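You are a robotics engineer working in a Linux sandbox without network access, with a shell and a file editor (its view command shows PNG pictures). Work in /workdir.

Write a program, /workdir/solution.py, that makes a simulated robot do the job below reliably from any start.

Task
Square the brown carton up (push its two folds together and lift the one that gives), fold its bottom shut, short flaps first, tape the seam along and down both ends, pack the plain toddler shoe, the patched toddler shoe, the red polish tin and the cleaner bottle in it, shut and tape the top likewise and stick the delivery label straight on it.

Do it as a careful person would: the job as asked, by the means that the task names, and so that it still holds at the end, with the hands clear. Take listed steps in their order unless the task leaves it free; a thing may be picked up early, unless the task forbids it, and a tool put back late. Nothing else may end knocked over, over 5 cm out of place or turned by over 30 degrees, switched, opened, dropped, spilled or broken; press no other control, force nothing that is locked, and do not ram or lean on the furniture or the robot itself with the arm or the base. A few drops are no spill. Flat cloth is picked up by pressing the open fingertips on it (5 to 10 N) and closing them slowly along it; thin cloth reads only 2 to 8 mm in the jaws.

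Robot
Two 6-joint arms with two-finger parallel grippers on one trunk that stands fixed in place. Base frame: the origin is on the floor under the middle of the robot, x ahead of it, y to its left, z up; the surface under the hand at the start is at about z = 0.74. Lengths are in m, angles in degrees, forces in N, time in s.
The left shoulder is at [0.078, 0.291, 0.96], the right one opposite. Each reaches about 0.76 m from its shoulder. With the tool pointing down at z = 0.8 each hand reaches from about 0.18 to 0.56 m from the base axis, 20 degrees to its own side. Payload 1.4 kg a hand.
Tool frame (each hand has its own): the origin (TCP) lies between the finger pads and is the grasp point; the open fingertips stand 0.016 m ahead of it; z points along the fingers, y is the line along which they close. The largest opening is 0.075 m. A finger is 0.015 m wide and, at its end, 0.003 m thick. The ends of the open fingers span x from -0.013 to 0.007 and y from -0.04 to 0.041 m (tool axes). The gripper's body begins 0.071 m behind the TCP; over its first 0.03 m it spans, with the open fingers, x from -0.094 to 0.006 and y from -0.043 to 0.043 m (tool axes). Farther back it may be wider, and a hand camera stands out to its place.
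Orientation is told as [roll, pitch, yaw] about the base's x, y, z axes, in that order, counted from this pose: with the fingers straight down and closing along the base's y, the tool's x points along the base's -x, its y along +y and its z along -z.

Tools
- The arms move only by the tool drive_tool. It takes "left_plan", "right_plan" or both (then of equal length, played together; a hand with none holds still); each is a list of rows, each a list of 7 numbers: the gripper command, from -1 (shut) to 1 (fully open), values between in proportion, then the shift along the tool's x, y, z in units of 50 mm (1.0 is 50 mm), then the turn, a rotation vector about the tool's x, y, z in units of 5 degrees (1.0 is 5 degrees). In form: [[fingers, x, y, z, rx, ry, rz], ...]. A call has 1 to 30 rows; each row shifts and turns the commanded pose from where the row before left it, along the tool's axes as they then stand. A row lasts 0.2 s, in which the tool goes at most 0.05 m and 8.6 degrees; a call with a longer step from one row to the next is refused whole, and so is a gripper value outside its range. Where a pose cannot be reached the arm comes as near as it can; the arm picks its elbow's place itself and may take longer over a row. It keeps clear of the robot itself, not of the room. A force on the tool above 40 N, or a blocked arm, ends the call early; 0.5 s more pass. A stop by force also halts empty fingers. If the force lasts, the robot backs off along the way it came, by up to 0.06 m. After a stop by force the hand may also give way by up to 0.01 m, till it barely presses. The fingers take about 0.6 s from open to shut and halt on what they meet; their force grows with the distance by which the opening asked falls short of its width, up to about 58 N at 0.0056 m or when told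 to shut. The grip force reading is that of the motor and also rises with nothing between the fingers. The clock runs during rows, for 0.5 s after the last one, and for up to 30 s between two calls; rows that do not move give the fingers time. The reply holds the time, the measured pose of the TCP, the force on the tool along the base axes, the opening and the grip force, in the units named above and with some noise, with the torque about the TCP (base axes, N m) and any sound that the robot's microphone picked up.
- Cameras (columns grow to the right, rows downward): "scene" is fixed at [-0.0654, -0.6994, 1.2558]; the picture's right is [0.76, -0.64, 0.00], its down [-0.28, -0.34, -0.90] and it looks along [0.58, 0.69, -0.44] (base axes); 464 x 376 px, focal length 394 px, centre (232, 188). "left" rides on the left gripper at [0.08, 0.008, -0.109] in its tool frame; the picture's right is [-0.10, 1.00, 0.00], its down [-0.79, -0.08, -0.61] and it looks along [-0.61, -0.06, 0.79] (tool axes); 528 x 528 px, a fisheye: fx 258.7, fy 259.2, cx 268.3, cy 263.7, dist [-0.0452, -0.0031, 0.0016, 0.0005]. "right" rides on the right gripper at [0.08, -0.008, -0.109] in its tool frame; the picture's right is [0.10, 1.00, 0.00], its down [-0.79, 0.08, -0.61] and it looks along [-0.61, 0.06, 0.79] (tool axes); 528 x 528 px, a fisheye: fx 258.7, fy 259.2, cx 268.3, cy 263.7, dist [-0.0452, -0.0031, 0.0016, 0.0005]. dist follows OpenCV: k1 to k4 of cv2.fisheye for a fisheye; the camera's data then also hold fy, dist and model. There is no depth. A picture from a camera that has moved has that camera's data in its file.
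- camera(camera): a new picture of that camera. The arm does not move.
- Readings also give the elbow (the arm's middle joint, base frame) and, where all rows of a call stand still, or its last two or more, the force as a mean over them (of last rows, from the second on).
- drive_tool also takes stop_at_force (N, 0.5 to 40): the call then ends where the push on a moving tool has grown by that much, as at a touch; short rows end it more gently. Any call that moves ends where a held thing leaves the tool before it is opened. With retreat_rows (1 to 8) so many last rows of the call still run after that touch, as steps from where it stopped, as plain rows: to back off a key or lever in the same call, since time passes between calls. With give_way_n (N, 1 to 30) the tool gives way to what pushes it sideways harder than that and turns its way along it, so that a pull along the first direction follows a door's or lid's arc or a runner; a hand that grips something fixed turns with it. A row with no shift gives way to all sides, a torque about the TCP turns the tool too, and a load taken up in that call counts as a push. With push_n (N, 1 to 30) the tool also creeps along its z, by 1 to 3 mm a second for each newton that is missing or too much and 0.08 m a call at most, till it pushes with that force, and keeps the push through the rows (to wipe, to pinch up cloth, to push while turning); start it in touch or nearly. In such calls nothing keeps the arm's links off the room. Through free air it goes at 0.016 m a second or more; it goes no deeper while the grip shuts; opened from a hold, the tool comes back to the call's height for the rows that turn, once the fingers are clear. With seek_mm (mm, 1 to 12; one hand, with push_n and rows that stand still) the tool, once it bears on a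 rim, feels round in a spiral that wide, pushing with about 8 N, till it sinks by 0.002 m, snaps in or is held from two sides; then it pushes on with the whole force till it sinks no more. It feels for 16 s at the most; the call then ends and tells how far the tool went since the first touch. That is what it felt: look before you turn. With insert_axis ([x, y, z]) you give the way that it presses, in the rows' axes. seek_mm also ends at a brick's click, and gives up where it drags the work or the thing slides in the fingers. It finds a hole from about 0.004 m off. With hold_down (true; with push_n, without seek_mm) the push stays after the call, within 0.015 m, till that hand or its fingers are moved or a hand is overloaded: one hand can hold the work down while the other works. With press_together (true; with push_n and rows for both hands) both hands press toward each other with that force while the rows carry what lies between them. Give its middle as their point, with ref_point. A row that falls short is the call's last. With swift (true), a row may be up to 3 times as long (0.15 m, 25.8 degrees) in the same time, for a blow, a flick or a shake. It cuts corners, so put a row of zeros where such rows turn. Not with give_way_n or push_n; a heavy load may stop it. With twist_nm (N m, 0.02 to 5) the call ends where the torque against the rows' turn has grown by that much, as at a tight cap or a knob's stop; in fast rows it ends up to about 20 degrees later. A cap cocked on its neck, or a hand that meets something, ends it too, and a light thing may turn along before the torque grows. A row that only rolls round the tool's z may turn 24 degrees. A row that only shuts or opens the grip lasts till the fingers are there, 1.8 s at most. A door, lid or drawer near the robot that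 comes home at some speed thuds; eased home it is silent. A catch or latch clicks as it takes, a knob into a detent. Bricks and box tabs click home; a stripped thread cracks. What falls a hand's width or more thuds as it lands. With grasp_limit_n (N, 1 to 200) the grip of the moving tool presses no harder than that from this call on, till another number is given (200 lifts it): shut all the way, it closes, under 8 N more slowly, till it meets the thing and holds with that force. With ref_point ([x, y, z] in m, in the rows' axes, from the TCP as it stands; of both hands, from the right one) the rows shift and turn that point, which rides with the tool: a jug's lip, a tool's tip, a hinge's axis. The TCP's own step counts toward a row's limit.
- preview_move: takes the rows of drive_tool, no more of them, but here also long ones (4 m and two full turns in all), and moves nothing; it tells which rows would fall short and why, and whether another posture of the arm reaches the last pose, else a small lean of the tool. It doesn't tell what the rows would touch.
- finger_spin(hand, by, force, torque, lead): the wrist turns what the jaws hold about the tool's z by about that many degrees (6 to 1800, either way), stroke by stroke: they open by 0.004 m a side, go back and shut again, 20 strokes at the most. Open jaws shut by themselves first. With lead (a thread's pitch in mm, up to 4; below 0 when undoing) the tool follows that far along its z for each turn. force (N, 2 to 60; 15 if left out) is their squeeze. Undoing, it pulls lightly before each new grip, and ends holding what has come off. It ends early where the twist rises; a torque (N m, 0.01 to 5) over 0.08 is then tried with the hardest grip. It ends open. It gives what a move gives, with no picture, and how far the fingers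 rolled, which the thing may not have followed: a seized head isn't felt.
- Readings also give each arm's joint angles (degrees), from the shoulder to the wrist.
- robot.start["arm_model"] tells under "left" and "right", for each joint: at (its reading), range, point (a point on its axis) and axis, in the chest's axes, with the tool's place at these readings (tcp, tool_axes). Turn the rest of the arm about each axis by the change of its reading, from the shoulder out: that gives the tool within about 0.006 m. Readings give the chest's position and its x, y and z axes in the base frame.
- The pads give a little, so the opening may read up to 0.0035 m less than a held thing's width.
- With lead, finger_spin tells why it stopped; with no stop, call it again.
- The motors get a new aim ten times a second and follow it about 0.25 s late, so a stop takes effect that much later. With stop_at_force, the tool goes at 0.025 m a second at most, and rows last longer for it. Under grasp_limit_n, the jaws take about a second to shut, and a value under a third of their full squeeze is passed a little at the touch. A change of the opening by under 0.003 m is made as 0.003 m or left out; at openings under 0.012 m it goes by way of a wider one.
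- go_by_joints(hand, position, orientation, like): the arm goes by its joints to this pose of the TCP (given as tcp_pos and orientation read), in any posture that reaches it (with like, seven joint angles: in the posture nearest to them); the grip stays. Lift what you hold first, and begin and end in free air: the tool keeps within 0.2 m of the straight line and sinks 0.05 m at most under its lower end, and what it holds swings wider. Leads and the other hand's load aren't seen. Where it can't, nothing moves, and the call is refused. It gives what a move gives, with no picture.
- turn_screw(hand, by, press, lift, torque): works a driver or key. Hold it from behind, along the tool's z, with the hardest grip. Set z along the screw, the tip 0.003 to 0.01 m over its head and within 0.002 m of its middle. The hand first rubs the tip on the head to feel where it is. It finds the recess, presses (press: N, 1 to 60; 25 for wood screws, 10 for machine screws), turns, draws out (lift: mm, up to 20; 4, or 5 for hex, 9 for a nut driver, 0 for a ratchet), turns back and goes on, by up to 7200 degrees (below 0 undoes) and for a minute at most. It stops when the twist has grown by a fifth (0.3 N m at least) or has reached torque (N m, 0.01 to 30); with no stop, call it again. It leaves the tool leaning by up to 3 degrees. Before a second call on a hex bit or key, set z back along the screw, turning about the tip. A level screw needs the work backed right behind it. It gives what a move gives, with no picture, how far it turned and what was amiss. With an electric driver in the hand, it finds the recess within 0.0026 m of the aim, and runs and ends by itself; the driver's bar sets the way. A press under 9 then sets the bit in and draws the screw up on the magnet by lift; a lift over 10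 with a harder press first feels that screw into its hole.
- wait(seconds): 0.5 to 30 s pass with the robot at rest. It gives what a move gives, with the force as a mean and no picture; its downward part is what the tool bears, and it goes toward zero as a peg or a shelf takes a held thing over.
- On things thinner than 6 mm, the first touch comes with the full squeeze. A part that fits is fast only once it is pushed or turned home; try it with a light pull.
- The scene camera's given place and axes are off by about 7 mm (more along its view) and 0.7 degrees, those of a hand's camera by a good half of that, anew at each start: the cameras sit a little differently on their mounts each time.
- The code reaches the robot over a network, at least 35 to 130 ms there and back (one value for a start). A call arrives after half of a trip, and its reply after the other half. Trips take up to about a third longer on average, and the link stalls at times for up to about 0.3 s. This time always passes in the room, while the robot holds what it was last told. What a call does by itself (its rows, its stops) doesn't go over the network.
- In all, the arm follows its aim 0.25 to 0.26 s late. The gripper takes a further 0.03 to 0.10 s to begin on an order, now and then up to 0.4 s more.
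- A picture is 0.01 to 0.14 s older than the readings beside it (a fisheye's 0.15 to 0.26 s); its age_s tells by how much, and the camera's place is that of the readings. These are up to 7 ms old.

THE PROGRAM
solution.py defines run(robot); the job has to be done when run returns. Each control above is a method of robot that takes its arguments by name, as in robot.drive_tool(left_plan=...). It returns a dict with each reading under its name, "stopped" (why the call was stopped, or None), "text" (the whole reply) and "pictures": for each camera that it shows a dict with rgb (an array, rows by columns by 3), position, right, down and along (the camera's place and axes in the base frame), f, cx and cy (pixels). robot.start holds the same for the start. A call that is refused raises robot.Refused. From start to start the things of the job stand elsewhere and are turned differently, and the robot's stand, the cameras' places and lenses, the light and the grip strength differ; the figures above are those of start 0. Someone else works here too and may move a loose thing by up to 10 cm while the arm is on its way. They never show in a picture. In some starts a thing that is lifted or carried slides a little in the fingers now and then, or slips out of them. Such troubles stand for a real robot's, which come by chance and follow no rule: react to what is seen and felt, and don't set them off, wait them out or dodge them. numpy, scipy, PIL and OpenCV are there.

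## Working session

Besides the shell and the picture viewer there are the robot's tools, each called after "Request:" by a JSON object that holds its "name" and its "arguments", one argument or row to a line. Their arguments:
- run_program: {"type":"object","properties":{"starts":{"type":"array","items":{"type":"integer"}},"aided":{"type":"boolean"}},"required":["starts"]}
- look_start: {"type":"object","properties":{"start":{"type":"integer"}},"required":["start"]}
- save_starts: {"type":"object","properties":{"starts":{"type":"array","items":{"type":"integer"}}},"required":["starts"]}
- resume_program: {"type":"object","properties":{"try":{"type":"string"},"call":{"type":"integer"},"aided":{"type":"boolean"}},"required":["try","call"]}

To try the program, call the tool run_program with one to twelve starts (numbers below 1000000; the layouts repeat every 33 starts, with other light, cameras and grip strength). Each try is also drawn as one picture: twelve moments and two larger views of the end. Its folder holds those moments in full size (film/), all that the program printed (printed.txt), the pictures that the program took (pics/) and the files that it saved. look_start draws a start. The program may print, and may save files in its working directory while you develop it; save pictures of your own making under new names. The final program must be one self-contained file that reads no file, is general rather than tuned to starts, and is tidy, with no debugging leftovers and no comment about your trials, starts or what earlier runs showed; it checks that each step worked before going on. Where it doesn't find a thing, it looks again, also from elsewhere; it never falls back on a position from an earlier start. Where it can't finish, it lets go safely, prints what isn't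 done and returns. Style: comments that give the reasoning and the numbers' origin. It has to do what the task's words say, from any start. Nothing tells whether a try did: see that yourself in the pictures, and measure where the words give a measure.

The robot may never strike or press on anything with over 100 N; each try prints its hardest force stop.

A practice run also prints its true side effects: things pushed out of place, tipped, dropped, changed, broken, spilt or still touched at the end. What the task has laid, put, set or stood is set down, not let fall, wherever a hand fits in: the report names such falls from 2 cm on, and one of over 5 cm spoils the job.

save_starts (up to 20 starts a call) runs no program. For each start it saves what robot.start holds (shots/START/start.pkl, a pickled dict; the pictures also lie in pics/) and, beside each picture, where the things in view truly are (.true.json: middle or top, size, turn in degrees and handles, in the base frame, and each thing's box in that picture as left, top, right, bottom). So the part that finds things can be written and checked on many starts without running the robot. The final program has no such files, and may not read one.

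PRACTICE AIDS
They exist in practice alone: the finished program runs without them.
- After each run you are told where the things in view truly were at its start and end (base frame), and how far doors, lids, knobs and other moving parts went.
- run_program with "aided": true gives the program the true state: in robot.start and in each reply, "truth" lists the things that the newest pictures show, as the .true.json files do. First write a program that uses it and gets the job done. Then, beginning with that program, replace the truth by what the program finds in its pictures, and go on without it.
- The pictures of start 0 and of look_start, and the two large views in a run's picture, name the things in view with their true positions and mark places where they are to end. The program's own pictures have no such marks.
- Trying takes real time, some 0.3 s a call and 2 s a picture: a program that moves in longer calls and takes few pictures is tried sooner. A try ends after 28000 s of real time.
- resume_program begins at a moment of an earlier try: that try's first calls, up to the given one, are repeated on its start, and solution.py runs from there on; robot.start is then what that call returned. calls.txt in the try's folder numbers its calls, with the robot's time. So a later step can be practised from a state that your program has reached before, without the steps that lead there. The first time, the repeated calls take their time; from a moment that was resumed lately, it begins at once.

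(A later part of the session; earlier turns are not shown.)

```bash
cd /workdir && sed -n 1010,1420p /tmp/fin.py
```

```text
                for block, half in bulk_blocks(THINGS[name], self.locate(name, "left" if names[0] == "label" else "right", pictures)):
                    # A thing also hides the table beside it, the more the higher it is.
                    clutter[np.all(abs(block.local(grid)[..., :2]) < half[:2] + 0.012 + 2 * half[2], axis=-1)] = False

        # The instruction card is the one wide thing behind the carton. It leans back by 30 degrees.
        find("gun", "carton")
        wide = ndimage.binary_opening(clutter & (abs(y + 0.17) < 0.3) & (x > self.edge + 0.3), np.ones((4, 30)))
        if wide.any():
            self.back = x[wide].min()
            low, high = np.percentile(y[wide & (x < self.back + 0.08)], (0, 100))
            foot = Pose((self.back, (low + high) / 2, TABLE_Z), rot(vec(0, 1, 0), 29))
            blocks["instructions"] = (foot @ Pose((0.1, 0, 0.1)), vec(0.1, (high - low) / 2, 0.23))
            self.free &= (x < self.back) | (y < low) | (y > high)
        find("label", *GOODS)
        # The patch is a tan cap on the toe.
        shoes, toe = [self.places[name] for name in GOODS[:2]], cuboid((0.054, 0.06, 0.066), (-0.006, 0, 0.006), (0.018,))
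        shoes.sort(key=lambda at: sum(p.sample(np.float32(p.colours["brown"]), level(*at).at(toe)[None]).sum() for p in pictures))
        for name, place in zip(GOODS, shoes):
            self.put(name, place)
        pieces, count = ndimage.label(ndimage.binary_opening(clutter & self.free, np.ones((7, 7))))
        for n in range(1, count + 1):
            middle, size, turn = cv2.minAreaRect(grid[pieces == n][:, :2].astype(np.float32))
            blocks[f"clutter {n}"] = (level(*middle, turn), vec(size[0] / 2 + 0.005, size[1] / 2 + 0.005, 0.11))
        self.free &= ~ndimage.binary_dilation(pieces > 0, iterations=2)

    def look(self, hand):
        picture = self.rig.picture(hand)
        sort_colours(picture, self.tint[hand], np.vstack([self.rig.balls(h) for h in HANDS]))
        return picture

    def views(self, hand, target, distance, down):
        """Pictures of a place, one after the other, each from a new side."""
        rig, used = self.rig, []
        options = itertools.product((1, 1.2, 1.45, 1.7, 2.1), (0, -12, 12, -24, -34), (0, 25, -25, 50, -50))
        for farther, steeper, swing in sorted(options, key=lambda o: 60 * o[0] + abs(o[1]) + 0.4 * abs(o[2])):
            pose = view_pose(hand, target, distance * farther, down + steeper, swing)
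            if margin(hand, pose) < 5 or any(np.linalg.norm(pose.p - p) < 0.1 for p in used):
                continue
            balls = rig.balls(hand, pose)
            if min(rig.room(balls), gap_between(balls, rig.balls(OTHER[hand]))) > 0.03:
                used.append(pose.p)
                try:
                    rig.travel(hand, pose)
                except Trouble:
                    continue
                yield self.look(hand)

    def put(self, name, place, shape=None):
        self.places[name], self.shapes[name] = vec(place[0], place[1], wrap(place[2])), shape or THINGS[name]
        for i, block in enumerate(bulk_blocks(THINGS[name], self.at(name))):
            self.rig.blocks[f"{name} {i}"] = block

    def at(self, name):
        return level(*self.places[name]) @ self.shapes[name].lie

    def upright(self, name):
        return self.shapes[name].lie.r[2, 2] > 0.9

    def remove(self, name):
        """The thing has left the table, or is about to."""
        self.rig.blocks = {key: block for key, block in self.rig.blocks.items() if not key.startswith(name)}

    def search(self, name, pictures):
        """Looks for a thing in the pictures: first where it was, then all over. Notes its place if it is found."""
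        others = [block for key, block in self.rig.blocks.items() if key.startswith(tuple(THINGS)) and not key.startswith(name)]

        def possible(at):  # the goods and the label lie on the carton's left; far right there is red clutter
            return (self.on_table(at) and (name in ("gun", "carton") or at[1] > (-0.5 if name in self.dropped else -0.3))
                    and all(np.any(abs(block.local(at)[:2]) > half[:2]) for block, half in others))

        def fitted(shape, guess, **how):
            steps = vec(shape.spot[2] / 5, shape.spot[2] / 5, 10 * (len(shape.turns) > 1))
            place, agrees = fit(pictures, lambda x: placed_looks(shape.looks, level(*x) @ shape.lie), guess, steps, self.on_table,
                                hiding=shape.hiding, **how)
            return agrees * (not shape.hiding or possible((level(*place) @ shape.lie).at(ROLL))), place, shape

        def anywhere(shape):
            colour, patch, size = shape.spot[0], shape.lie.at(shape.spot[1]), shape.spot[2]
            seen = [at[:2] for at in spots(pictures, colour, patch[2], size) if possible(at)]
            tries = [fitted(shape, (*(at - (rot_z(turn) @ patch)[:2]), turn), leeway=0.05, halvings=3) for at in seen[:8] for turn in shape.turns]
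            return fitted(shape, max(tries, key=lambda t: t[0])[1]) if tries else (0, None, shape)

        shape = THINGS[name] if self.upright(name) else self.shapes[name]
        if name in self.dropped:
            agrees, place, shape = max(map(anywhere, FALLEN.get(name, [shape])), key=lambda t: t[0])
        else:
            agrees, place, _ = fitted(shape, self.places[name]) if name in self.places else (0, None, shape)
            if agrees < shape.sure or np.linalg.norm((place - self.places[name])[:2]) > 0.015:
                agrees, place, _ = max(anywhere(shape), (agrees, place, shape), key=lambda t: t[0])
        if agrees >= shape.sure:
            self.put(name, place, shape)
            self.dropped.discard(name)
        return agrees >= shape.sure

    def locate(self, name, hand, pictures=()):
        """Finds a thing in the pictures, or else in new ones: of where it was, then of the whole table."""
        def more():
            if name in self.places:
                distance = 0.15 + 1.2 * THINGS[name].spot[2] + 0.12 * (name in self.dropped)
                yield from itertools.islice(self.views(hand, self.at(name).at(THINGS[name].spot[1]) * (1, 1, 0) + TABLE_Z * UP, distance, 68), 2)
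            for h in (hand, OTHER[hand]):
                self.rig.park(OTHER[h])
                for x, y in ((0.4, 0.0), (0.6, 0.05), (0.55, 0.3 * SIDE[h]), (0.35, 0.3 * SIDE[h]), (0.45, 0.55 * SIDE[h])):
                    yield from itertools.islice(self.views(h, vec(x, y - 0.1 * (h == "right"), TABLE_Z), 0.32, 60), 1)

        if not (pictures and self.search(name, pictures)):
            pictures = []
            for picture in more():
                pictures.append(picture)
                if len(pictures) > (name in self.dropped) and self.search(name, pictures):  # it takes two to tell how it lies
                    break
            else:
                raise Trouble(f"the {name} is not to be seen")
            if len(pictures) > 2:
                self.rig.park(OTHER[hand])
        return self.at(name)

    def known(self, name, hand):
        """Where a thing lies; one that has fallen is looked for first."""
        return self.locate(name, hand) if name in self.dropped else self.at(name)

    def set_carton(self, carton):
        self.remove("carton")
        self.carton, self.rig.blocks["carton"] = carton, carton.block()

    def carton_pictures(self, *hands):
        """Two pictures of the carton, low enough to show where it meets the table."""
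        pictures = []
        for h in hands:
            pictures += itertools.islice(self.views(h, self.carton.block()[0].p - 0.03 * UP, 0.36, 45), 2 // len(hands))
        return pictures

    def fit_carton(self, pictures, carton, shear_step=0.0):
        x = (*carton.place, carton.shear)
        for steps in ((0.02, 0.02, 6, 0), (0.006, 0.006, 2, shear_step)):
            x, agrees = fit(pictures, lambda x: carton.at(x).looks(), x, steps, self.on_table, leeway=0.04, most=4, halvings=4)
        return carton.at(x), agrees

    def locate_carton(self, *hands, shear_step=0.0):
        """Fits the carton where it should be; failing that, from guesses all round and with new pictures."""
        pictures = self.carton_pictures(*hands)
        carton, agrees = max((self.fit_carton(pictures, c, shear_step) for c in (self.carton, *self.outcomes)), key=lambda f: f[1])
        for _ in range(2):
            if agrees < 0.8:
                guesses = itertools.product((-0.07, 0, 0.07), (-0.07, 0, 0.07), (-25, 0, 25))
                carton, agrees = max((self.fit_carton(pictures, carton.at(carton.place + by), shear_step) for by in guesses), key=lambda f: f[1])
                self.set_carton(carton)
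                pictures = self.carton_pictures(*hands)
                carton, agrees = self.fit_carton(pictures, carton, shear_step)
        self.set_carton(carton)
        if agrees < 0.8:
            raise Trouble("the carton does not look as it should")
        self.outcomes = []
        return carton


def tipped(place, r, corner=FINGERTIP):
    """The hand's pose with axes r that has a corner of its fingertips at a place."""
    return Pose(place - r @ corner, r)


def leaning(direction, lean):
    """Tool axes: fingers down, their ramp facing a direction, then pointing that way by `lean` degrees."""
    return rot_z(direction) @ rot(vec(0, 1, 0), -lean) @ FINGERS_DOWN


def clear_of(pose, by=0.06):
    """Where the hand comes from, and goes back to."""
    return pose.shifted(by * unit(UP - pose.r[:, 2]))


def easiest(options, merit):
    """The first option of full merit (1), else the best one, after its merit; (0, None) if none has any."""
    found = (0.0, None)
    for option in options:
        found = max(found, (merit(option), option), key=lambda f: f[0])
        if found[0] >= 1:
            break
    return found


def best(options, merit, what):
    most, found = easiest(options, merit)
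    if most <= 0:
        raise Trouble(f"no way is found to {what}")
    return found


# How a thing is held: the hand's pose in the thing's frame, the opening to come with, the least and the most
# that the jaws read on it, and their force.
Grip = collections.namedtuple("Grip", "pose opening widths force")
PAD, PAD_TIP = vec(-0.009, 0, 0), vec(-0.003, 0, 0.011)  # the pads' middle, and their end


def shoe_grip(side, ramp, lean):
    """A shoe's sides taper, and it slips from a grip across them. So one finger goes inside and pinches the collar;
    with the hand tilted by 13 degrees, as the collar is, the shoe stays level."""
    tip = vec(-0.043 if ramp == 0 else -0.037, 0.02 * side, 0.02)
    return Grip(tipped(tip, rot(vec(1, 0, 0), 13 * side) @ leaning(ramp, lean)), 0.029, (0.0012, 0.012), 35)


def round_grip(name, direction, lean):
    """Far off, the hand leans so much that its camera nears the table: then it takes the tin with its tips, the bottle by its cap."""
    if name == "tin":
        height, width, point = (0.02, 0.058, PAD) if lean <= 52 else (0.016, 0.058, PAD_TIP)
    else:
        height, width, point = (0.05 if lean else 0.064, 0.038, PAD) if lean <= 60 else (0.08, 0.024, PAD_TIP)
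    return Grip(tipped(height * UP, leaning(direction, lean), point), 0.075, (width - 0.006, width + 0.003), 20)


# The gun is carried with the camera behind it. For taping the camera has to be on the nose's side, and the grip
# near the gun's weight, 4.5 N.
GUN_CARRY = Grip(Pose((0, 0, 0.031), leaning(0, 0)), 0.06, (0.015, 0.026), 200)
GUN_WORK = GUN_CARRY._replace(pose=Pose((0.035, 0, 0.029), leaning(180, 0)))
ROLLER, ROLLER_RADIUS = vec(0.229, -0.033, 0.029), 0.008  # as felt against the carton, with the give of the grip


def gun_grip(along, ramp, lean):
    return GUN_CARRY._replace(pose=tipped(vec(along, 0, 0.028), leaning(ramp, lean), PAD))


def all_grips(name):
    """The ways to hold a thing, the steadier ones first."""
    if name == "gun":
        ways = [(0, 20), (0, 35), (0, 48), (180, 0), (180, 15), (180, 28), (0, 0), (0, -15), (180, -20), (180, -35)]
        return [GUN_CARRY, GUN_WORK] + [gun_grip(along, *way) for along in (0, 0.03, -0.035) for way in ways]
    if "shoe" in name:
        return [shoe_grip(side, ramp, lean) for lean in (0, 10, 20, 30) for ramp in (0, 180) for side in (1, -1)]
    leans = (0, 20, 35, 45, 52, 55) if name == "tin" else (0, 20, 35, 45, 52, 60, 68, 75, -45)
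    return [round_grip(name, direction, lean) for lean in leans for direction in range(0, 360, 15 if lean < 50 else 5)]


def grip_ease(scene, hand, name, at, grip):
    pose = at @ grip.pose
    return scene.rig.ease(hand, [pose, clear_of(pose)], grip.opening, name)


def take(scene, hand, name, choose):
    """Grips a thing and lifts it; `choose` gives the grip for the place where it is found. Returns that grip."""
    rig = scene.rig
    at = scene.locate(name, hand)
    for _ in range(5):
        grip = choose(at)
        rig.fingers(**{hand: grip.opening})
        rig.travel(hand, clear_of(at @ grip.pose))
        rig.settle(hand)
        # Someone may have moved it meanwhile: go on only if it is still before the fingers.
        at = scene.locate(name, hand, [scene.look(hand)])
        pose = at @ grip.pose
        if np.linalg.norm(clear_of(pose).p - rig.goal[hand].p) < 0.012 and np.linalg.norm(turn_between(pose.r, rig.goal[hand].r)) < 10:
            break
    else:
        raise Trouble(f"the {name} does not stay in one place")
    rig.move(speed=0.05, rest=1, **{hand: [clear_of(pose), pose]})
    with contextlib.suppress(Trouble):  # the pinch may lever a shoe against the table for a moment; the grip's width decides
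        rig.fingers(rows=7, force=grip.force, **{hand: 0})
    check_grip(rig, hand, name, grip)
    scene.remove(name)
    note_held(scene, hand, name, grip)
    rig.move(speed=0.06, **{hand: pose.shifted(0.045 * UP)})
    check_grip(rig, hand, name, grip)
    return grip


def note_held(scene, hand, name, grip):
    inverse = grip.pose.inverse()
    load = Load(placed(inverse, bulk_balls(THINGS[name], Pose((0, 0, 0)))))
    if name == "gun":
        load = load._replace(weight=4.5, middle=inverse.at((0.11, 0.015, 0.029)), point=inverse.at(ROLLER))
    scene.rig.load[hand], scene.held[hand] = load, (name, grip)


def check_grip(rig, hand, name, grip):
    if not grip.widths[0] < rig.opening(hand) < grip.widths[1]:
        raise Trouble(f"the {name} is not in the {hand} hand as it should be")


def release(scene, hand, opening):
    scene.rig.load[hand], scene.held[hand] = NO_LOAD, None
    scene.rig.fingers(rows=4, **{hand: opening})


def set_down(scene, hand, to):
    rig, (name, grip) = scene.rig, scene.held[hand]
    pose = to @ grip.pose
    rig.travel(hand, pose.shifted(0.04 * UP), speed=0.15)
    rig.settle(hand)
    check_grip(rig, hand, name, grip)
    rig.move(speed=0.06, **{hand: pose.shifted(0.012 * UP)})
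    rig.load[hand] = rig.load[hand]._replace(weight=0.0)  # the table takes it over
    rig.move(speed=0.03, rest=2, **{hand: pose.shifted(0.004 * ("shoe" in name) * UP)})  # a shoe sags in the pinch
    scene.put(name, (*to.p[:2], heading(to.r[:, 0])))
    release(scene, hand, min(grip.opening, 0.022) if "shoe" in name else grip.opening)
    rig.move(speed=0.08, **{hand: clear_of(pose)})


def fits(scene, name, at, room):
    """Whether a thing can stand there: on the table, and with that much room to the other things."""
    balls = bulk_balls(THINGS[name], at)
    feet = balls[-len(balls) // 2:] if name == "gun" else balls  # the gun's handle may overhang
    return (np.all((feet[:, :2] > (scene.edge + 0.025, scene.ends[0] + 0.025)) & (feet[:, :2] < (scene.back, scene.ends[1] - 0.04)))
            and scene.rig.room(balls, "table", name) > room)


def carry_plan(scene, hand, name, at, places):
    """The ease with which a hand can take a thing from where it lies to one of these places, the grip and the place."""
    is_round, arrivals = name in ("tin", "bottle"), {}

    def arrival(grip):
        options = places
        if is_round:  # it may arrive turned any way
            options = (level(*to.p[:2], heading(to.p - arm_base(hand)) + turn - heading(-grip.pose.r[:, 0]))
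                       for to in places for turn in (0, 25, -25, 50, -50, 80, -80))
        return easiest(options, lambda to: grip_ease(scene, hand, name, to, grip))

    def merit(grip):
        ease, kind = grip_ease(scene, hand, name, at, grip), tuple(np.round(grip.pose.r[2], 3)) if is_round else id(grip)
        if ease > 0 and kind not in arrivals:
            arrivals[kind] = arrival(grip)[0]
        return min(ease, arrivals.get(kind, 0))

    ease, grip = easiest(all_grips(name), merit)
    return ease, grip, grip and arrival(grip)[1]


def carry(scene, hand, name, places):
    plans = []

    def choose(at):
        plans.append(best([carry_plan(scene, hand, name, at, places)], lambda plan: plan[0], f"carry the {name}"))
        return plans[-1][1]

    take(scene, hand, name, choose)
    set_down(scene, hand, plans[-1][2])


def places_near(at, reach, step, turns):
    """Places round one, the nearest first; 10 degrees of turn count as 1 cm."""
    steps = np.arange(-reach, reach + 1e-6, step)
    ways = sorted(itertools.product(steps, steps, turns), key=lambda w: math.hypot(w[0], w[1]) + abs(w[2]) / 1000)
    return (level(at.p[0] + x, at.p[1] + y, heading(at.r[:, 0]) + turn) for x, y, turn in ways)


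def lowering(name):
    """How the right hand packs a thing: its grips, its way down in the carton's frame, and the opening that frees it.

    The floor is 228 by 158 mm. The shoes lie along the long walls, the tin at their heels, and the bottle stands
    in the lane between them. The hand is tilted toward the robot so that the wrist's motor clears the far flap.
    """
    def way(r, *steps):
        return [tipped(vec(s, f, z), rot(vec(1, 0, 0), -tilt) @ r) for s, f, z, tilt in steps]

    directions = sorted(range(-180, 180, 15), key=lambda d: abs(d - 20))
    if name == "plain shoe":
        return [shoe_grip(-1, 0, 0)], way(leaning(0, 0), (-0.025, -0.03, 0.255, 24), (-0.005, -0.045, 0.13, 27),
                                          (-0.005, -0.058, 0.05, 27), (-0.005, -0.0645, 0.039, 27)), 0.016
    if name == "patched shoe":
        return [shoe_grip(-1, 0, 0)], way(leaning(0, 0), (-0.025, -0.005, 0.255, 10), (-0.005, 0.008, 0.13, 7),
                                          (-0.005, 0.02, 0.045, 3), (-0.005, 0.026, 0.03, 2)), 0.02
    if name == "tin":
        return [round_grip(name, d, 35) for d in directions], way(leaning(180, 35), (-0.068, 0, 0.24, 10), (-0.068, -0.002, 0.08, 10),
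                                                                  (-0.072, -0.004, 0.03, 10), (-0.078, -0.004, 0.017, 10)), 0.068
    return [round_grip(name, d, 0) for d in directions], way(leaning(180, 0), (0.004, -0.01, 0.275, 14), (0.004, 0, 0.13, 4),
                                                             (0.004, 0, 0.07, 0), (0.004, 0, 0.057, 0)), 0.052


def seen_in_carton(scene, name, at, pictures):
    """Whether the pictures show a thing about there, on the carton's floor. Its shade takes off some colour."""
    def model(x):
        return placed_looks(THINGS[name].looks, level(*x).shifted(0.008 * UP))

    x, agrees = fit(pictures, model, (*at.p[:2], heading(at.r[:, 0])), (0.008, 0.008, 8), scene.on_table, halvings=2)
    return agrees > THINGS[name].sure / 2


def pack(scene, name):
    """The left hand can't reach into the carton, nor the right one to the goods: the table between them is the relay."""
    rig, (grips, way, opening) = scene.rig, lowering(name)
    lies = scene.at(name)

    def ease(at):
        return max(grip_ease(scene, "right", name, at, grip) for grip in grips[:7])

    if np.all(abs(scene.carton.frame().local(lies.p)[:2]) < (LONG, SHORT)):  # it has slipped from the fingers over the carton
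        if seen_in_carton(scene, name, lies, list(itertools.islice(scene.views("right", lies.p, 0.33, 85), 2))):
            return scene.remove(name)
        scene.dropped.add(name)
    if ease(scene.known(name, "right")) < 0.6 or not scene.upright(name):
        turns = (0, -15, 15, -30, 30, 45) if "shoe" in name else (0,)
        relays = (at for at in places_near(scene.spot(*RELAY), 0.06, 0.02, turns) if fits(scene, name, at, 0.02) and ease(at) > 0.8)
        relays = list(itertools.islice(relays, 60))
        hand = best(HANDS, lambda h: carry_plan(scene, h, name, scene.at(name), relays)[0] / 0.5, f"reach the {name}")
        rig.park(OTHER[hand])
        carry(scene, hand, name, relays)
    rig.park("left")
    box = scene.locate_carton("right").frame()
    grip = take(scene, "right", name, lambda at: best(grips, lambda g: grip_ease(scene, "right", name, at, g), f"grip the {name}"))
    way = [box @ pose for pose in way]
    rig.travel("right", way[0], speed=0.15)
    rig.settle("right")
    check_grip(rig, "right", name, grip)
    rig.move(speed=0.06, right=way[1:-1])
    with contextlib.suppress(Trouble):  # it may come to rest a little early
        rig.move(speed=0.03, rest=1, right=way[-1])
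    release(scene, "right", opening)
    lies = way[-1] @ grip.pose.inverse()
    scene.places[name] = vec(*lies.p[:2], heading(lies.r[:, 0]))
    rig.move(speed=0.08, right=[way[-1].shifted(-0.025 * way[-1].r[:, 2]), way[1], way[0]])
    if not seen_in_carton(scene, name, lies, [scene.look("right")]):
        raise Trouble(f"the {name} is not to be seen in the carton")
```

```bash
cd /workdir && sed -n 1420,1850p /tmp/fin.py
```

```text
# Where the work is done: x, y and turn, and how far from the table's edge and right end it has to be at least. These
# places lie where both arms reach; they were found by a search over the arms' joint ranges.
SQUARING = (0.425, -0.285, -93, 0.07, 0.51)
FIRST_STAND = (0.385, -0.18, 108, 0.10)
SEALING = (0.42, -0.11, None, 0.11)
TIPPING = (0.30, -0.15, 88, 0.02)
PACKING = (0.39, -0.29, 98, 0.10)
RELAY = (0.42, -0.06, 45, 0.06)
GUN_REST = (0.32, -0.66, 25)
# In the flat carton's frame: its left fold, the crease at which the lower short wall begins, and its right fold.
LEFT_FOLD, LOWER_CREASE, RIGHT_FOLD = vec(-0.205, 0, 0), vec(0.035, 0, 0), vec(0.205, 0, 0)
TIP_EDGE = FINGERTIP + vec(0, 0.003, 0)  # of the shut right fingers, on their left side


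def sliding(start, end):
    return [start.toward(end, share) for share in np.linspace(0, 1, 6)]


def fold_axes(lean, ahead):
    """In the flat carton's frame: the back of the shut fingers toward a fold, pointing to the right by `lean`."""
    return rot(vec(0, 1, 0), -lean) @ leaning(90, ahead)


def backstop(flat, ahead, out=0.0, up=0.0):
    """The left fingertips on the table at the left fold; they lean away, so that the rising wall has room."""
    return flat @ tipped(LEFT_FOLD + vec(-out, 0, up + 0.0017), fold_axes(35, ahead))


def backstop_lean(scene, flat, *but):
    return best((0, 10, 20, -10, 30), lambda k: scene.rig.ease("left", [backstop(flat, k, 0.014, up) for up in (0.004, 0.06)], 0, "carton", *but),
                "reach the left fold")


def work_room(scene):
    """The room that the carton's squaring and sealing take, as balls."""
    flat = scene.spot(*SQUARING)
    poses = [backstop(flat, backstop_lean(scene, flat, "gun", *GOODS), 0.014, up) for up in (0, 0.06)]
    blocks = [(at @ Pose((0, 0, 0.007)), vec(0.207, 0.141, 0.007)) for at in sliding(level(*scene.places["carton"]), flat)[1:]]
    blocks += [(flat @ Pose(LEFT_FOLD, rot(vec(0, 1, 0), -135)) @ Pose((0.085, 0, 0)), vec(0.085, 0.141, 0.012)),  # the over-folded wall
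               (flat @ Pose(RIGHT_FOLD + vec(0.03, 0, 0.05)), vec(0.025, 0.07, 0.05))]  # the right fingers
    blocks += [(scene.spot(*spot) @ Pose((0, 0, 0.02)), vec(0.14, 0.105, 0.02)) for spot in (FIRST_STAND, SEALING, PACKING)]
    return np.vstack([hand_balls("left", pose, 0) for pose in poses] + [block_balls(*block) for block in blocks])


def in_the_way(name, at, room, gap):
    return min(gap_to_block(room, *block) for block in bulk_blocks(THINGS[name], at)) < gap


def stroke(scene, steps, corner, leans):
    """Takes a corner of the shut right fingertips through places on the gun, each with a push."""
    rig, outward = scene.rig, heading(steps[0][0] - arm_base("right"))
    ways = ([tipped(place, leaning(outward + swing, lean), corner).pressing(push) for place, push in steps]
            for lean in leans for swing in (0, 30, -30))
    way = best(ways, lambda poses: rig.ease("right", poses, 0, "gun"), "reach the gun")
    rig.fingers(right=0)
    rig.travel("right", way[0])
    rig.settle("right")
    rig.move(speed=0.04, right=way[1:])


def push_gun_over(scene, at):
    """The gun stands on edge: a push near the top of its roll topples it, on to its plate if there is room on that side."""
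    def room(way):
        return 1 + min(scene.rig.room(bulk_balls(GUN, at.shifted(by * way)), "table", "gun") for by in (0.04, 0.08))

    way = best((-at.r[:, 2], at.r[:, 2]), room, "topple the gun")
    steps = [(at.at(ROLL) + by * way + up * UP, 0 * UP) for by, up in ((-0.07, 0.1), (-0.07, 0.035), (0.015, 0.035), (0.015, 0.08))]
    stroke(scene, steps, FINGERTIP, (0, 20, 35, 50, 65))


def drag_gun(scene, at):
    """Draws the gun, under a fingertip on its roll, to the nearest place where the hand can take it."""
    def merit(by):
        room = [scene.rig.room(bulk_balls(GUN, at.shifted(share * by)), "table", "gun") for share in (0, 0.33, 0.67, 1)]
        return (min(room) >= min(room[0], 0.01) and room[-1] > 0.02 and scene.on_table(drum(*(at.at(ROLL) + by)[:2], 0.05, (0,))).all()
                and gun_ease(scene, at.shifted(by)))

    by = best((to.p - TABLE_Z * UP for to in places_near(level(0, 0, 0), 0.24, 0.03, (0,)) if to.p[:2].any()), merit, "draw the gun near")
    top, push = at.at((0.125, 0.015, 0.029)) + 0.029 * UP, 6 * unit(by) - 12 * UP
    stroke(scene, [(top + 0.04 * UP, 0 * UP), (top, 0 * UP), (top, -12 * UP), (top + 0.2 * by, push), (top + by, push),
                   (top + by, 0 * UP), (top + by + 0.04 * UP, 0 * UP)], EDGE_END, (33, 25, 40, 46))


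def raised(at, angle):
    """The gun with its handle lifted, so that it stands on its nose at an angle."""
    nose = min(at.at(cuboid((0.2475,), (0,), (0.004, 0.054))), key=lambda corner: corner[2])
    turn = rot(cross(UP, at.r[:, 0]), angle + math.degrees(math.asin(at.r[2, 0])))
    return Pose((*nose[:2], TABLE_Z), turn) @ Pose(-nose) @ at if angle else at


def raising(scene, at, ramps=(0, 180), highs=(15, 30, 0, 45, -15)):
    """The ease with which the hand can raise the gun to 60 degrees, and how: its poses, the way that its ramp faces,
    and by how much it points toward the nose at the top."""
    def arc(ramp, high, low):
        return [tipped(raised(at, angle).at((-0.01, 0, 0.024)),
                       leaning(heading(at.r[:, 0]) + ramp, (low + (high - low) * angle / 60) * cs(ramp)[0]), PAD) for angle in (0, 15, 30, 45, 60)]

    def merit(way):
        return scene.rig.ease("right", [way[-1].shifted(0.02 * UP), way[2], way[0], clear_of(way[0])], 0.06, "gun") / 0.6

    return easiest(((arc(*how), *how[:2]) for how in itertools.product(ramps, highs, (0, 20, -20, 35, 48))), lambda option: merit(option[0]))


def turn_gun_over(scene, at):
    """The gun lies plate up. In a pinch of 14 N it swings between the pads: so it is raised on its nose,
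    gripped hard to be tilted past the upright, and let down the other way up."""
    rig, plans = scene.rig, []
    places = [to for to in places_near(level(*GUN_REST), 0.2, 0.05, range(-120, 121, 20)) if fits(scene, "gun", to, 0.015)]

    def choose(at):
        up, ramp, high = best([raising(scene, at)], lambda plan: plan[0], "raise the gun")[1]
        to = best(places, lambda to: raising(scene, to, (180 - ramp,), (60 - high,))[0], "lay the gun down")
        plans.append((at, up, to, raising(scene, to, (180 - ramp,), (60 - high,))[1][0]))
        return GUN_CARRY._replace(pose=at.inverse() @ up[0], force=14)

    take(scene, "right", "gun", choose)
    at, up, to, down = plans[-1]
    rig.load["right"] = Load(weight=2.3)  # its nose bears the rest
    rig.move(speed=0.06, rest=2, right=up[1:])
    rig.fingers(rows=6, right=0)
    note_held(scene, "right", "gun", GUN_CARRY._replace(pose=raised(at, 60).inverse() @ up[-1]))
    rig.move(speed=0.06, right=up[-1].shifted(0.02 * UP))
    rig.travel("right", down[-1].shifted(0.02 * UP), speed=0.1)
    rig.load["right"] = Load(weight=2.3)
    rig.move(speed=0.03, rest=2, right=down[-1])
    rig.fingers(rows=6, force=14, right=0)
    rig.move(speed=0.06, rest=2, right=down[-2::-1])
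    scene.put("gun", (*to.p[:2], heading(to.r[:, 0])))
    release(scene, "right", 0.06)
    rig.move(speed=0.08, right=clear_of(down[0]))


def gun_ease(scene, at):
    """How well the hand can take the gun as it lies, on its plate or the other way up."""
    if at.r[2, 2] < 0:
        return raising(scene, at)[0]
    return easiest(all_grips("gun"), lambda grip: grip_ease(scene, "right", "gun", at, grip))[0]


def right_gun(scene):
    """After a fall: finds the gun, and gets it back on to its plate and into reach."""
    for _ in range(6):
        at = scene.known("gun", "right")
        mend = push_gun_over if abs(at.r[2, 2]) < 0.9 else drag_gun if gun_ease(scene, at) < 0.4 else turn_gun_over if at.r[2, 2] < 0 else None
        if mend is None:
            return
        scene.rig.park("left")
        try:
            mend(scene, at)
        finally:
            scene.dropped.add("gun")
    raise Trouble("the gun does not get back on to its plate")


def put_gun_down(scene):
    if scene.held["right"]:
        set_down(scene, "right", scene.rest)
    with contextlib.suppress(Trouble):  # if it has fallen, the arms had better know where it lies
        scene.known("gun", "right")


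def put_gun_aside(scene):
    """The gun has to be out of the carton's room, and to lie so that the hand can take it for taping."""
    def suits(at, slack):
        return (grip_ease(scene, "right", "gun", at, GUN_WORK) > 0.6 + 15 * slack and not in_the_way("gun", at, scene.room, 0.012 + slack)
                and fits(scene, "gun", at, 0.008 + slack))

    if scene.home is None:
        scene.home, scene.room = scene.at("gun"), work_room(scene)
    put_gun_down(scene)
    right_gun(scene)
    if not suits(scene.at("gun"), 0):
        places = (at for slack in (0.014, 0.005) for at in places_near(level(*GUN_REST), 0.18, 0.02, range(-30, 31, 10)) if suits(at, slack))
        carry(scene, "right", "gun", list(itertools.islice(places, 10)))
    scene.rest = scene.at("gun")


def put_goods_aside(scene):
    scene.rig.park("right")
    for name in GOODS:
        at = scene.known(name, "left")
        if in_the_way(name, at, scene.room, 0.012):
            turns = range(-90, 91, 30) if "shoe" in name else (0,)
            places = (to for to in places_near(level(*scene.places[name]), 0.4, 0.025, turns) if math.dist(to.p[:2], arm_base("left")[:2]) < 0.56
                      and fits(scene, name, to, 0.03) and not in_the_way(name, to, scene.room, 0.025))
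            carry(scene, "left", name, list(itertools.islice(places, 40)))
    scene.rig.park("left")


def slide_flat(scene):
    """Drags the flat carton to its place under both hands' fingertips; only the pads' corners have any friction."""
    rig, to = scene.rig, scene.spot(*SQUARING)
    for leans in ((33, 25, 40, 48), (33, 25, 40, 48), (25, 33, 40, 48), (20, 28, 40, 48)):  # from about 45 on, the pads lift off
        flat = scene.locate("carton", "right")
        if np.linalg.norm(flat.p - to.p) < 0.015 and abs(heading(to.r.T @ flat.r[:, 0])) < 5:
            return
        way = sliding(flat, to)

        def finger(h, at, up=0.0, push=vec(0, 0, 0), how=None):
            lean, swing = how or hold[h]
            place = at.at((-0.155, 0, 0.009 + up) if h == "left" else (0.12, 0, 0.011 + up))
            return tipped(place, leaning(heading(place - arm_base(h)) - SIDE[h] * swing, lean), EDGE_END).pressing(push)

        def merit(h, how):
            # Steep fingers that point the way they go would wedge themselves against the friction of 0.4.
            along = finger(h, flat, how=how).r[:, 2]
            free = math.sqrt(1 - along[2] ** 2) + 0.4 * along[2] * unit(along * vec(1, 1, 0)) @ ahead[h]
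            return min(free / 0.4, rig.ease(h, [finger(h, at, how=how) for at in way], 0, "carton"))

        ahead = {h: unit(finger(h, to, how=(0, 0)).p - finger(h, flat, how=(0, 0)).p) for h in HANDS}
        hold = {h: best(itertools.product(leans, (0, 40, -40, 80)), functools.partial(merit, h), "reach the flat carton") for h in HANDS}
        rig.fingers(left=0, right=0)
        rig.approach(**{h: finger(h, flat, 0.04) for h in HANDS})
        rig.settle(*HANDS)
        rig.move(speed=0.05, **{h: [finger(h, flat), finger(h, flat, 0, -6 * UP)] for h in HANDS})
        # The soft wrists trail by the drag, some 3 N each, so they are led by that.
        rig.move(speed=0.04, rest=2, **{h: [finger(h, at, 0, 2.5 * ahead[h] - 6 * UP) for at in way[1:]] for h in HANDS})
        rig.move(speed=0.06, **{h: [finger(h, to), finger(h, to, 0.05)] for h in HANDS})
        scene.put("carton", (*to.p[:2], heading(to.r[:, 0])))
        rig.park("left")
    raise Trouble("the flat carton does not follow the fingers")


def feel_table(rig, hand):
    """Tells the slanting fingertips, 12 mm above the table, to go 4 mm into it: some 15 N. Returns by how much its
    height was misjudged. A stop on force would not do, for the joints' friction sets that off in free air."""
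    start = rig.goal[hand]
    rig.move(speed=0.012, rest=1, **{hand: start.shifted(-0.016 * UP)})
    off = rig.pose(hand).at(FINGERTIP)[2] - start.at(FINGERTIP)[2] + 0.012
    rig.move(speed=0.05, rest=1, **{hand: start})
    return np.clip(off, -0.003, 0.003)


def square_up(scene):
    """The left fingertips back the left fold; the right ones push the right fold toward it and lift it."""
    rig, flat = scene.rig, level(*scene.places["carton"])
    ahead = backstop_lean(scene, flat)

    def fold(angle):
        """The right fold's crease when the walls stand at an angle, and the line to it from the left fold."""
        place = LOWER_CREASE + 2 * SHORT * vec(cs(angle)[0], 0, cs(angle)[1])
        return place + found, unit(place - LEFT_FOLD)

    def on_edge(angle, push=0.0, out=0.0):
        """The fingertips' edge, for they alone have friction, on that crease."""
        place, line = fold(angle)
        r = fold_axes(np.interp(angle, (50, 75), (-25, -10)), 4)
        return (flat @ tipped(place + out * line, r, TIP_EDGE)).pressing(-push * flat.r @ line)

    def on_corner(angle, push=0.0, out=0.0):
        """The fingers' slippery back on the raised fold, 20 mm from their tips; it tapers by 12 degrees. At first it
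        pushes toward the left fold, later so steeply that the table's friction alone holds the carton."""
        place, line = fold(angle)
        slope = max(math.degrees(math.asin(line[2])), np.interp(angle, (60, 92, 115, 135), (0, 63, 63, 55)))
        r = fold_axes(slope - 12, np.interp(angle, (20, 80), (4, 18)))
        away = vec(cs(slope)[0], 0, cs(slope)[1])
        return (flat @ tipped(place + (0.011 + out) * away + 0.02 * r[:, 2], r)).pressing(-push * flat.r @ away)

    def behind(push=0.0, out=0.0, up=-0.003):
        return backstop(flat, ahead, out, up + off["left"]).pressing(0.6 * push * flat.r[:, 0])

    def squeeze(finger, *steps):
        """Returns how far apart the two hands' fingertips are then."""
        rig.move(speed=0.035, rest=3, right=[finger(*step) for step in steps], left=[behind(step[1]) for step in steps])
        return np.linalg.norm(rig.pose("right").at(FINGERTIP) - rig.pose("left").at(FINGERTIP))

    rig.fingers(left=0, right=0)
    beside = {"left": backstop(flat, ahead, 0.014, 0.012), "right": flat @ tipped(RIGHT_FOLD + vec(0.02, 0, 0.0133), fold_axes(-25, 4))}
    rig.approach(**{h: beside[h].shifted(0.04 * UP) for h in HANDS})
    rig.move(speed=0.06, **beside)
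    rig.settle(*HANDS)
    off = {h: feel_table(rig, h) for h in HANDS}
    rig.move(speed=0.03, left=[behind(0, 0.014), behind()])
    # The push has a lever only within 2.5 mm of the crease, which lies 10 mm above the table. The soft wrist
    # lets the tips sink as they meet the fold, so the height is corrected by where they have got to.
    found = (0.008 + off["right"]) * UP
    for _ in range(6):
        rig.move(speed=0.025, rest=1, right=[on_edge(2, 0, 0.006), on_edge(2, 0, -0.018)])
        x, _, z = flat.local(rig.pose("right").at(TIP_EDGE)) - off["right"] * UP
        if abs(z - 0.01) < 0.0012:
            break
        rig.move(speed=0.04, right=on_edge(2, 0, 0.006))
        found = found + (0.01 - z) * UP
    # Once the carton is off the table, its weight no longer holds it flat, and the folds give at about 12 N.
    rig.move(speed=0.03, right=on_edge(12, 1, -0.018))
    found = vec(x - RIGHT_FOLD[0], 0, 0.004 + off["right"])
    if squeeze(on_edge, (12, 5)) < 0.395:
        raise Trouble("the fingertips have slipped off a fold")
    if abs(squeeze(on_edge, (14, 17), (16, 17), (25, 13), (40, 8), (55, 5), (72, 3)) - 0.34) > 0.018:
        raise Trouble("the fold has not risen with the fingers")
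    # That leaves the fold some 5 cm high, for a better hold. The creases keep only about 0.6 of a fold, so the
    # wall is then taken on to its stop at 135 degrees.
    rig.move(speed=0.05, left=behind(), right=[on_edge(65), on_edge(50, 0, 0.01), on_edge(35, 0, 0.03), on_edge(20, 0, 0.035), on_corner(11, 0, 0.025)])
    squeeze(on_corner, (11, 0), (20, 6), (35, 5), (50, 4), (60, 3), (76, 2), (84, 2), (92, 2), (95, 2))
    rig.move(speed=0.08, left=[behind(0, 0.03, 0.03), behind(0, 0.11, 0.16)])
    rig.move(speed=0.04, rest=2, right=[on_corner(105, 1.5), on_corner(115, 1.5), on_corner(135, 1.5), on_corner(139, 3)])
    rig.wait(12)  # the creases creep, which is worth 15 degrees
    rig.move(speed=0.05, right=[on_corner(angle) for angle in (135, 115, 105, 92)] + [on_corner(88, 0, 0.015), on_corner(88, 0, 0.04)])
    middle = flat.at((LEFT_FOLD + LOWER_CREASE) / 2)
    scene.set_carton(Carton((*middle[:2], heading(-flat.r[:, 0])), True, OPEN, OPEN))
    rig.park("left")
    if abs(scene.locate_carton("right", shear_step=4).shear) > 20:
        raise Trouble("the carton has not stayed square")


def on_the_way(before, after):
    """The carton in either posture, at several places between the two."""
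    return [carton.at(before.place + share * (after.place - before.place) + (x, 0, 0))
            for carton in (before, after) for share in (0, 0.5, 1) for x in (-0.06, 0, 0.06)]


def stand_up(scene, spot):
    """Stands the lying carton on its far end: the right hand pinches the upper flap at the near end and lifts it."""
    rig, carton, to = scene.rig, scene.carton, scene.spot(*spot)
    if not carton.lying:  # it has dropped on to its feet
        return shift(scene, spot)
    standing = Carton((*to.p[:2], heading(to.r[:, 0])), False, carton.lower, carton.upper)
    tube = Pose(carton.walls().p, rot_z(carton.place[2] - 90))  # x runs away from the robot
    edge = vec(carton.below, 0, -OUTSIDE[1])  # that it rolls on
    start, end = Pose(tube.at(edge), tube.r), to @ Pose((0, OUTSIDE[1], 0), rot_z(-90))

    def pinch(skew, angle, share=1.0, lift=0.0, bend=0.0):
        at = start.toward(end, share).shifted(lift * UP) @ Pose((0, 0, 0), rot(vec(0, 1, 0), angle)) @ Pose(-edge)
        jaws = Pose((0.014 - FLAP, 0, 0), tool_axes(vec(cs(skew)[0], cs(skew)[1], 0), vec(0, -1, 0)))
        bent, straight = (at @ Pose((-WALL, 0, SHORT + 0.002), rot(vec(0, 1, 0), b)) @ jaws for b in (bend, 0))
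        return bent if 0 < angle < 70 else Pose(straight.p, bent.r)

    # It hangs from the flap at 56 degrees, and is carried so. The flap's bend, which springs back, spares the wrist.
    way = ((0, 0, 0, 15), (8, 0, 0, 15), (25, 0.2, 0, 15), (42, 0.55, 0.005, 10), (56, 0.9, 0.015, 3), (56, 1, 0.015, 0),
           (58, 1, 0, 0), (70, 1, 0, -4), (80, 1, 0, -9), (90, 1, 0, -18))

    def merit(skew):
        return 0.5 + margin("right", pinch(skew, *way[0]) @ Pose((0, 0, -0.045)), *(pinch(skew, *step) for step in way)) / 12

    skew = best((-8, 0, 8, -16, 16, 24, -24, 32, 40), merit, "stand the carton up")
    way, away = [pinch(skew, *step) for step in way], pinch(skew, 90, 1, 0, -32) @ Pose((0, 0, -0.045))
    rig.fingers(right=0.05)
    rig.travel("right", way[0] @ Pose((0, 0, -0.045)))
    rig.settle("right")
    rig.move(speed=0.06, right=way[0])
    rig.fingers(rows=4, right=0)
    check_flap(rig)
    rig.load["right"], scene.outcomes = Load(weight=1.3), on_the_way(carton, standing)
    rig.move(speed=0.08, spin=25, rest=1, right=way[1:-2])
    rig.load["right"] = NO_LOAD
    rig.fingers(right=0.012)  # past its balance it settles by itself, between loose fingers
    rig.move(speed=0.06, spin=25, rest=1, right=way[-2:])
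    rig.fingers(right=0.04)
    rig.move(speed=0.08, right=away)
    scene.set_carton(standing)
    scene.outcomes = []
    scene.locate_carton("right", shear_step=3 * (carton.lower == OPEN))


def check_flap(rig):
    if not 0.001 < rig.opening("right") < 0.008:
        raise Trouble("the flap is not between the fingers")


def shift(scene, spot):
    """Moves the standing carton by its near long flap."""
    rig, to = scene.rig, scene.spot(*spot)
    for _ in range(3):
        carton = scene.carton
        box = carton.frame()
        if np.linalg.norm(box.p - to.p) < 0.012 and abs(heading(to.r.T @ box.r[:, 0])) < 4:
            return

        def pinch(at, lean, up=0.0):
            # Higher up, the wrist can't point straight down.
            return at @ Pose((0, SHORT + 0.001, carton.height() - 0.023 + up), rot(vec(1, 0, 0), -250 * up) @ leaning(180, lean))

        lean = best((0, 10, 20, 30, -10, 40), lambda k: 0.5 + margin("right", pinch(box, k), pinch(to, k)) / 10,
                    "reach the near flap")
        rig.fingers(right=0.05)
        rig.travel("right", pinch(box, lean, 0.05))
        rig.move(speed=0.08, right=pinch(box, lean))
        rig.settle("right")
        rig.fingers(rows=4, right=0)
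        check_flap(rig)
        rig.move(speed=0.05, spin=20, right=[pinch(at, lean, 0.005) for at in sliding(box, to)])
        rig.settle("right")
        rig.move(speed=0.05, right=pinch(to, lean))
        rig.fingers(right=0.04)
        rig.move(speed=0.08, right=pinch(to, lean, 0.05))
        scene.set_carton(carton.at((*to.p[:2], heading(to.r[:, 0]))))
        scene.locate_carton("right")


def tip_over(scene):
    """Lays the standing carton down, its open end toward the robot.

    Each hand's pads straddle an end wall's upper edge near the front, and make a pivot that it swings on.
    """
    rig, carton, edge = scene.rig, scene.locate_carton("right"), scene.spot(*TIPPING)
    if carton.lying:  # it has dropped that way
        return
    lying = Carton((*edge.at((0, -carton.below - 0.008, 0))[:2], heading(edge.r[:, 0])), True, SHUT, OPEN)
    far, high = OUTSIDE[1] + 0.066, carton.height() - 0.022  # the pivot, from the edge that the carton rolls on

    def pivot(angle):
        # Lifted, it hangs at 58 degrees; till then it is free to be carried to where it is to lie.
        c, s = cs(max(angle, 50))
        at = (carton.frame() @ Pose((0, 0.066, 0))).toward(edge @ Pose((0, far * c - high * s, 0)), min(angle / 45, 1))
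        return at.shifted((high * cs(angle)[0] + far * cs(angle)[1] + np.interp(angle, (0, 45, 55), (0, 0.008, 0))) * UP)

    def pad(h, at, ahead, gap=0.0, push=0.0):
        inward = -SIDE[h] * at.r[:, 0]
        along = inward * (0.85 if h == "left" else 0.75) - UP - at.r[:, 1] * ahead
        r = rot_z(-0.35 * (heading(at.r[:, 0]) - 90)) @ tool_axes(along, at.r[:, 1])
        corner = max((vec(x, -0.0375 * np.sign(r[:, 1] @ inward), 0.016) for x in (-0.008, 0.001)), key=lambda c: r @ c @ inward)
        return tipped(at.p - inward * (OUTSIDE[0] + gap), r, corner).pressing(push * inward)

    way = [pivot(angle) for angle in (0, 10, 20, 30, 40, 45, 50, 55, 62, 70, 80, 90)]
    ahead = {h: best(options, lambda k: 0.3 + margin(h, *(pad(h, at, k) for at in way)) / 10, "reach the carton's ends")
             for h, options in (("left", (0.25, 0.5, 0.75, 0.0)), ("right", (1.0, 0.75, 1.25, 0.5)))}
    rig.fingers(left=0.075, right=0.075)
    rig.approach(**{h: pad(h, way[0], ahead[h], 0.025).shifted(0.015 * UP) for h in HANDS})
    rig.move(speed=0.05, **{h: pad(h, way[0], ahead[h], 0.015) for h in HANDS})
    rig.settle(*HANDS)
    rig.move(speed=0.03, rest=2, **{h: [pad(h, way[0], ahead[h], 0, push) for push in (0, 8)] for h in HANDS})
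    scene.outcomes = on_the_way(carton, lying)
    rig.heard.clear()
    rig.move(speed=0.05, spin=25, rest=2, **{h: [pad(h, at, ahead[h], 0, 8) for at in way[1:]] for h in HANDS})
    rig.move(speed=0.04, **{h: [pad(h, way[-1], ahead[h]), pad(h, way[-1], ahead[h], 0.03).shifted(0.015 * UP)] for h in HANDS})
    if rig.heard["thud"]:
        raise Trouble("the carton has slipped from between the hands")
    scene.set_carton(lying)
    scene.outcomes = []
```

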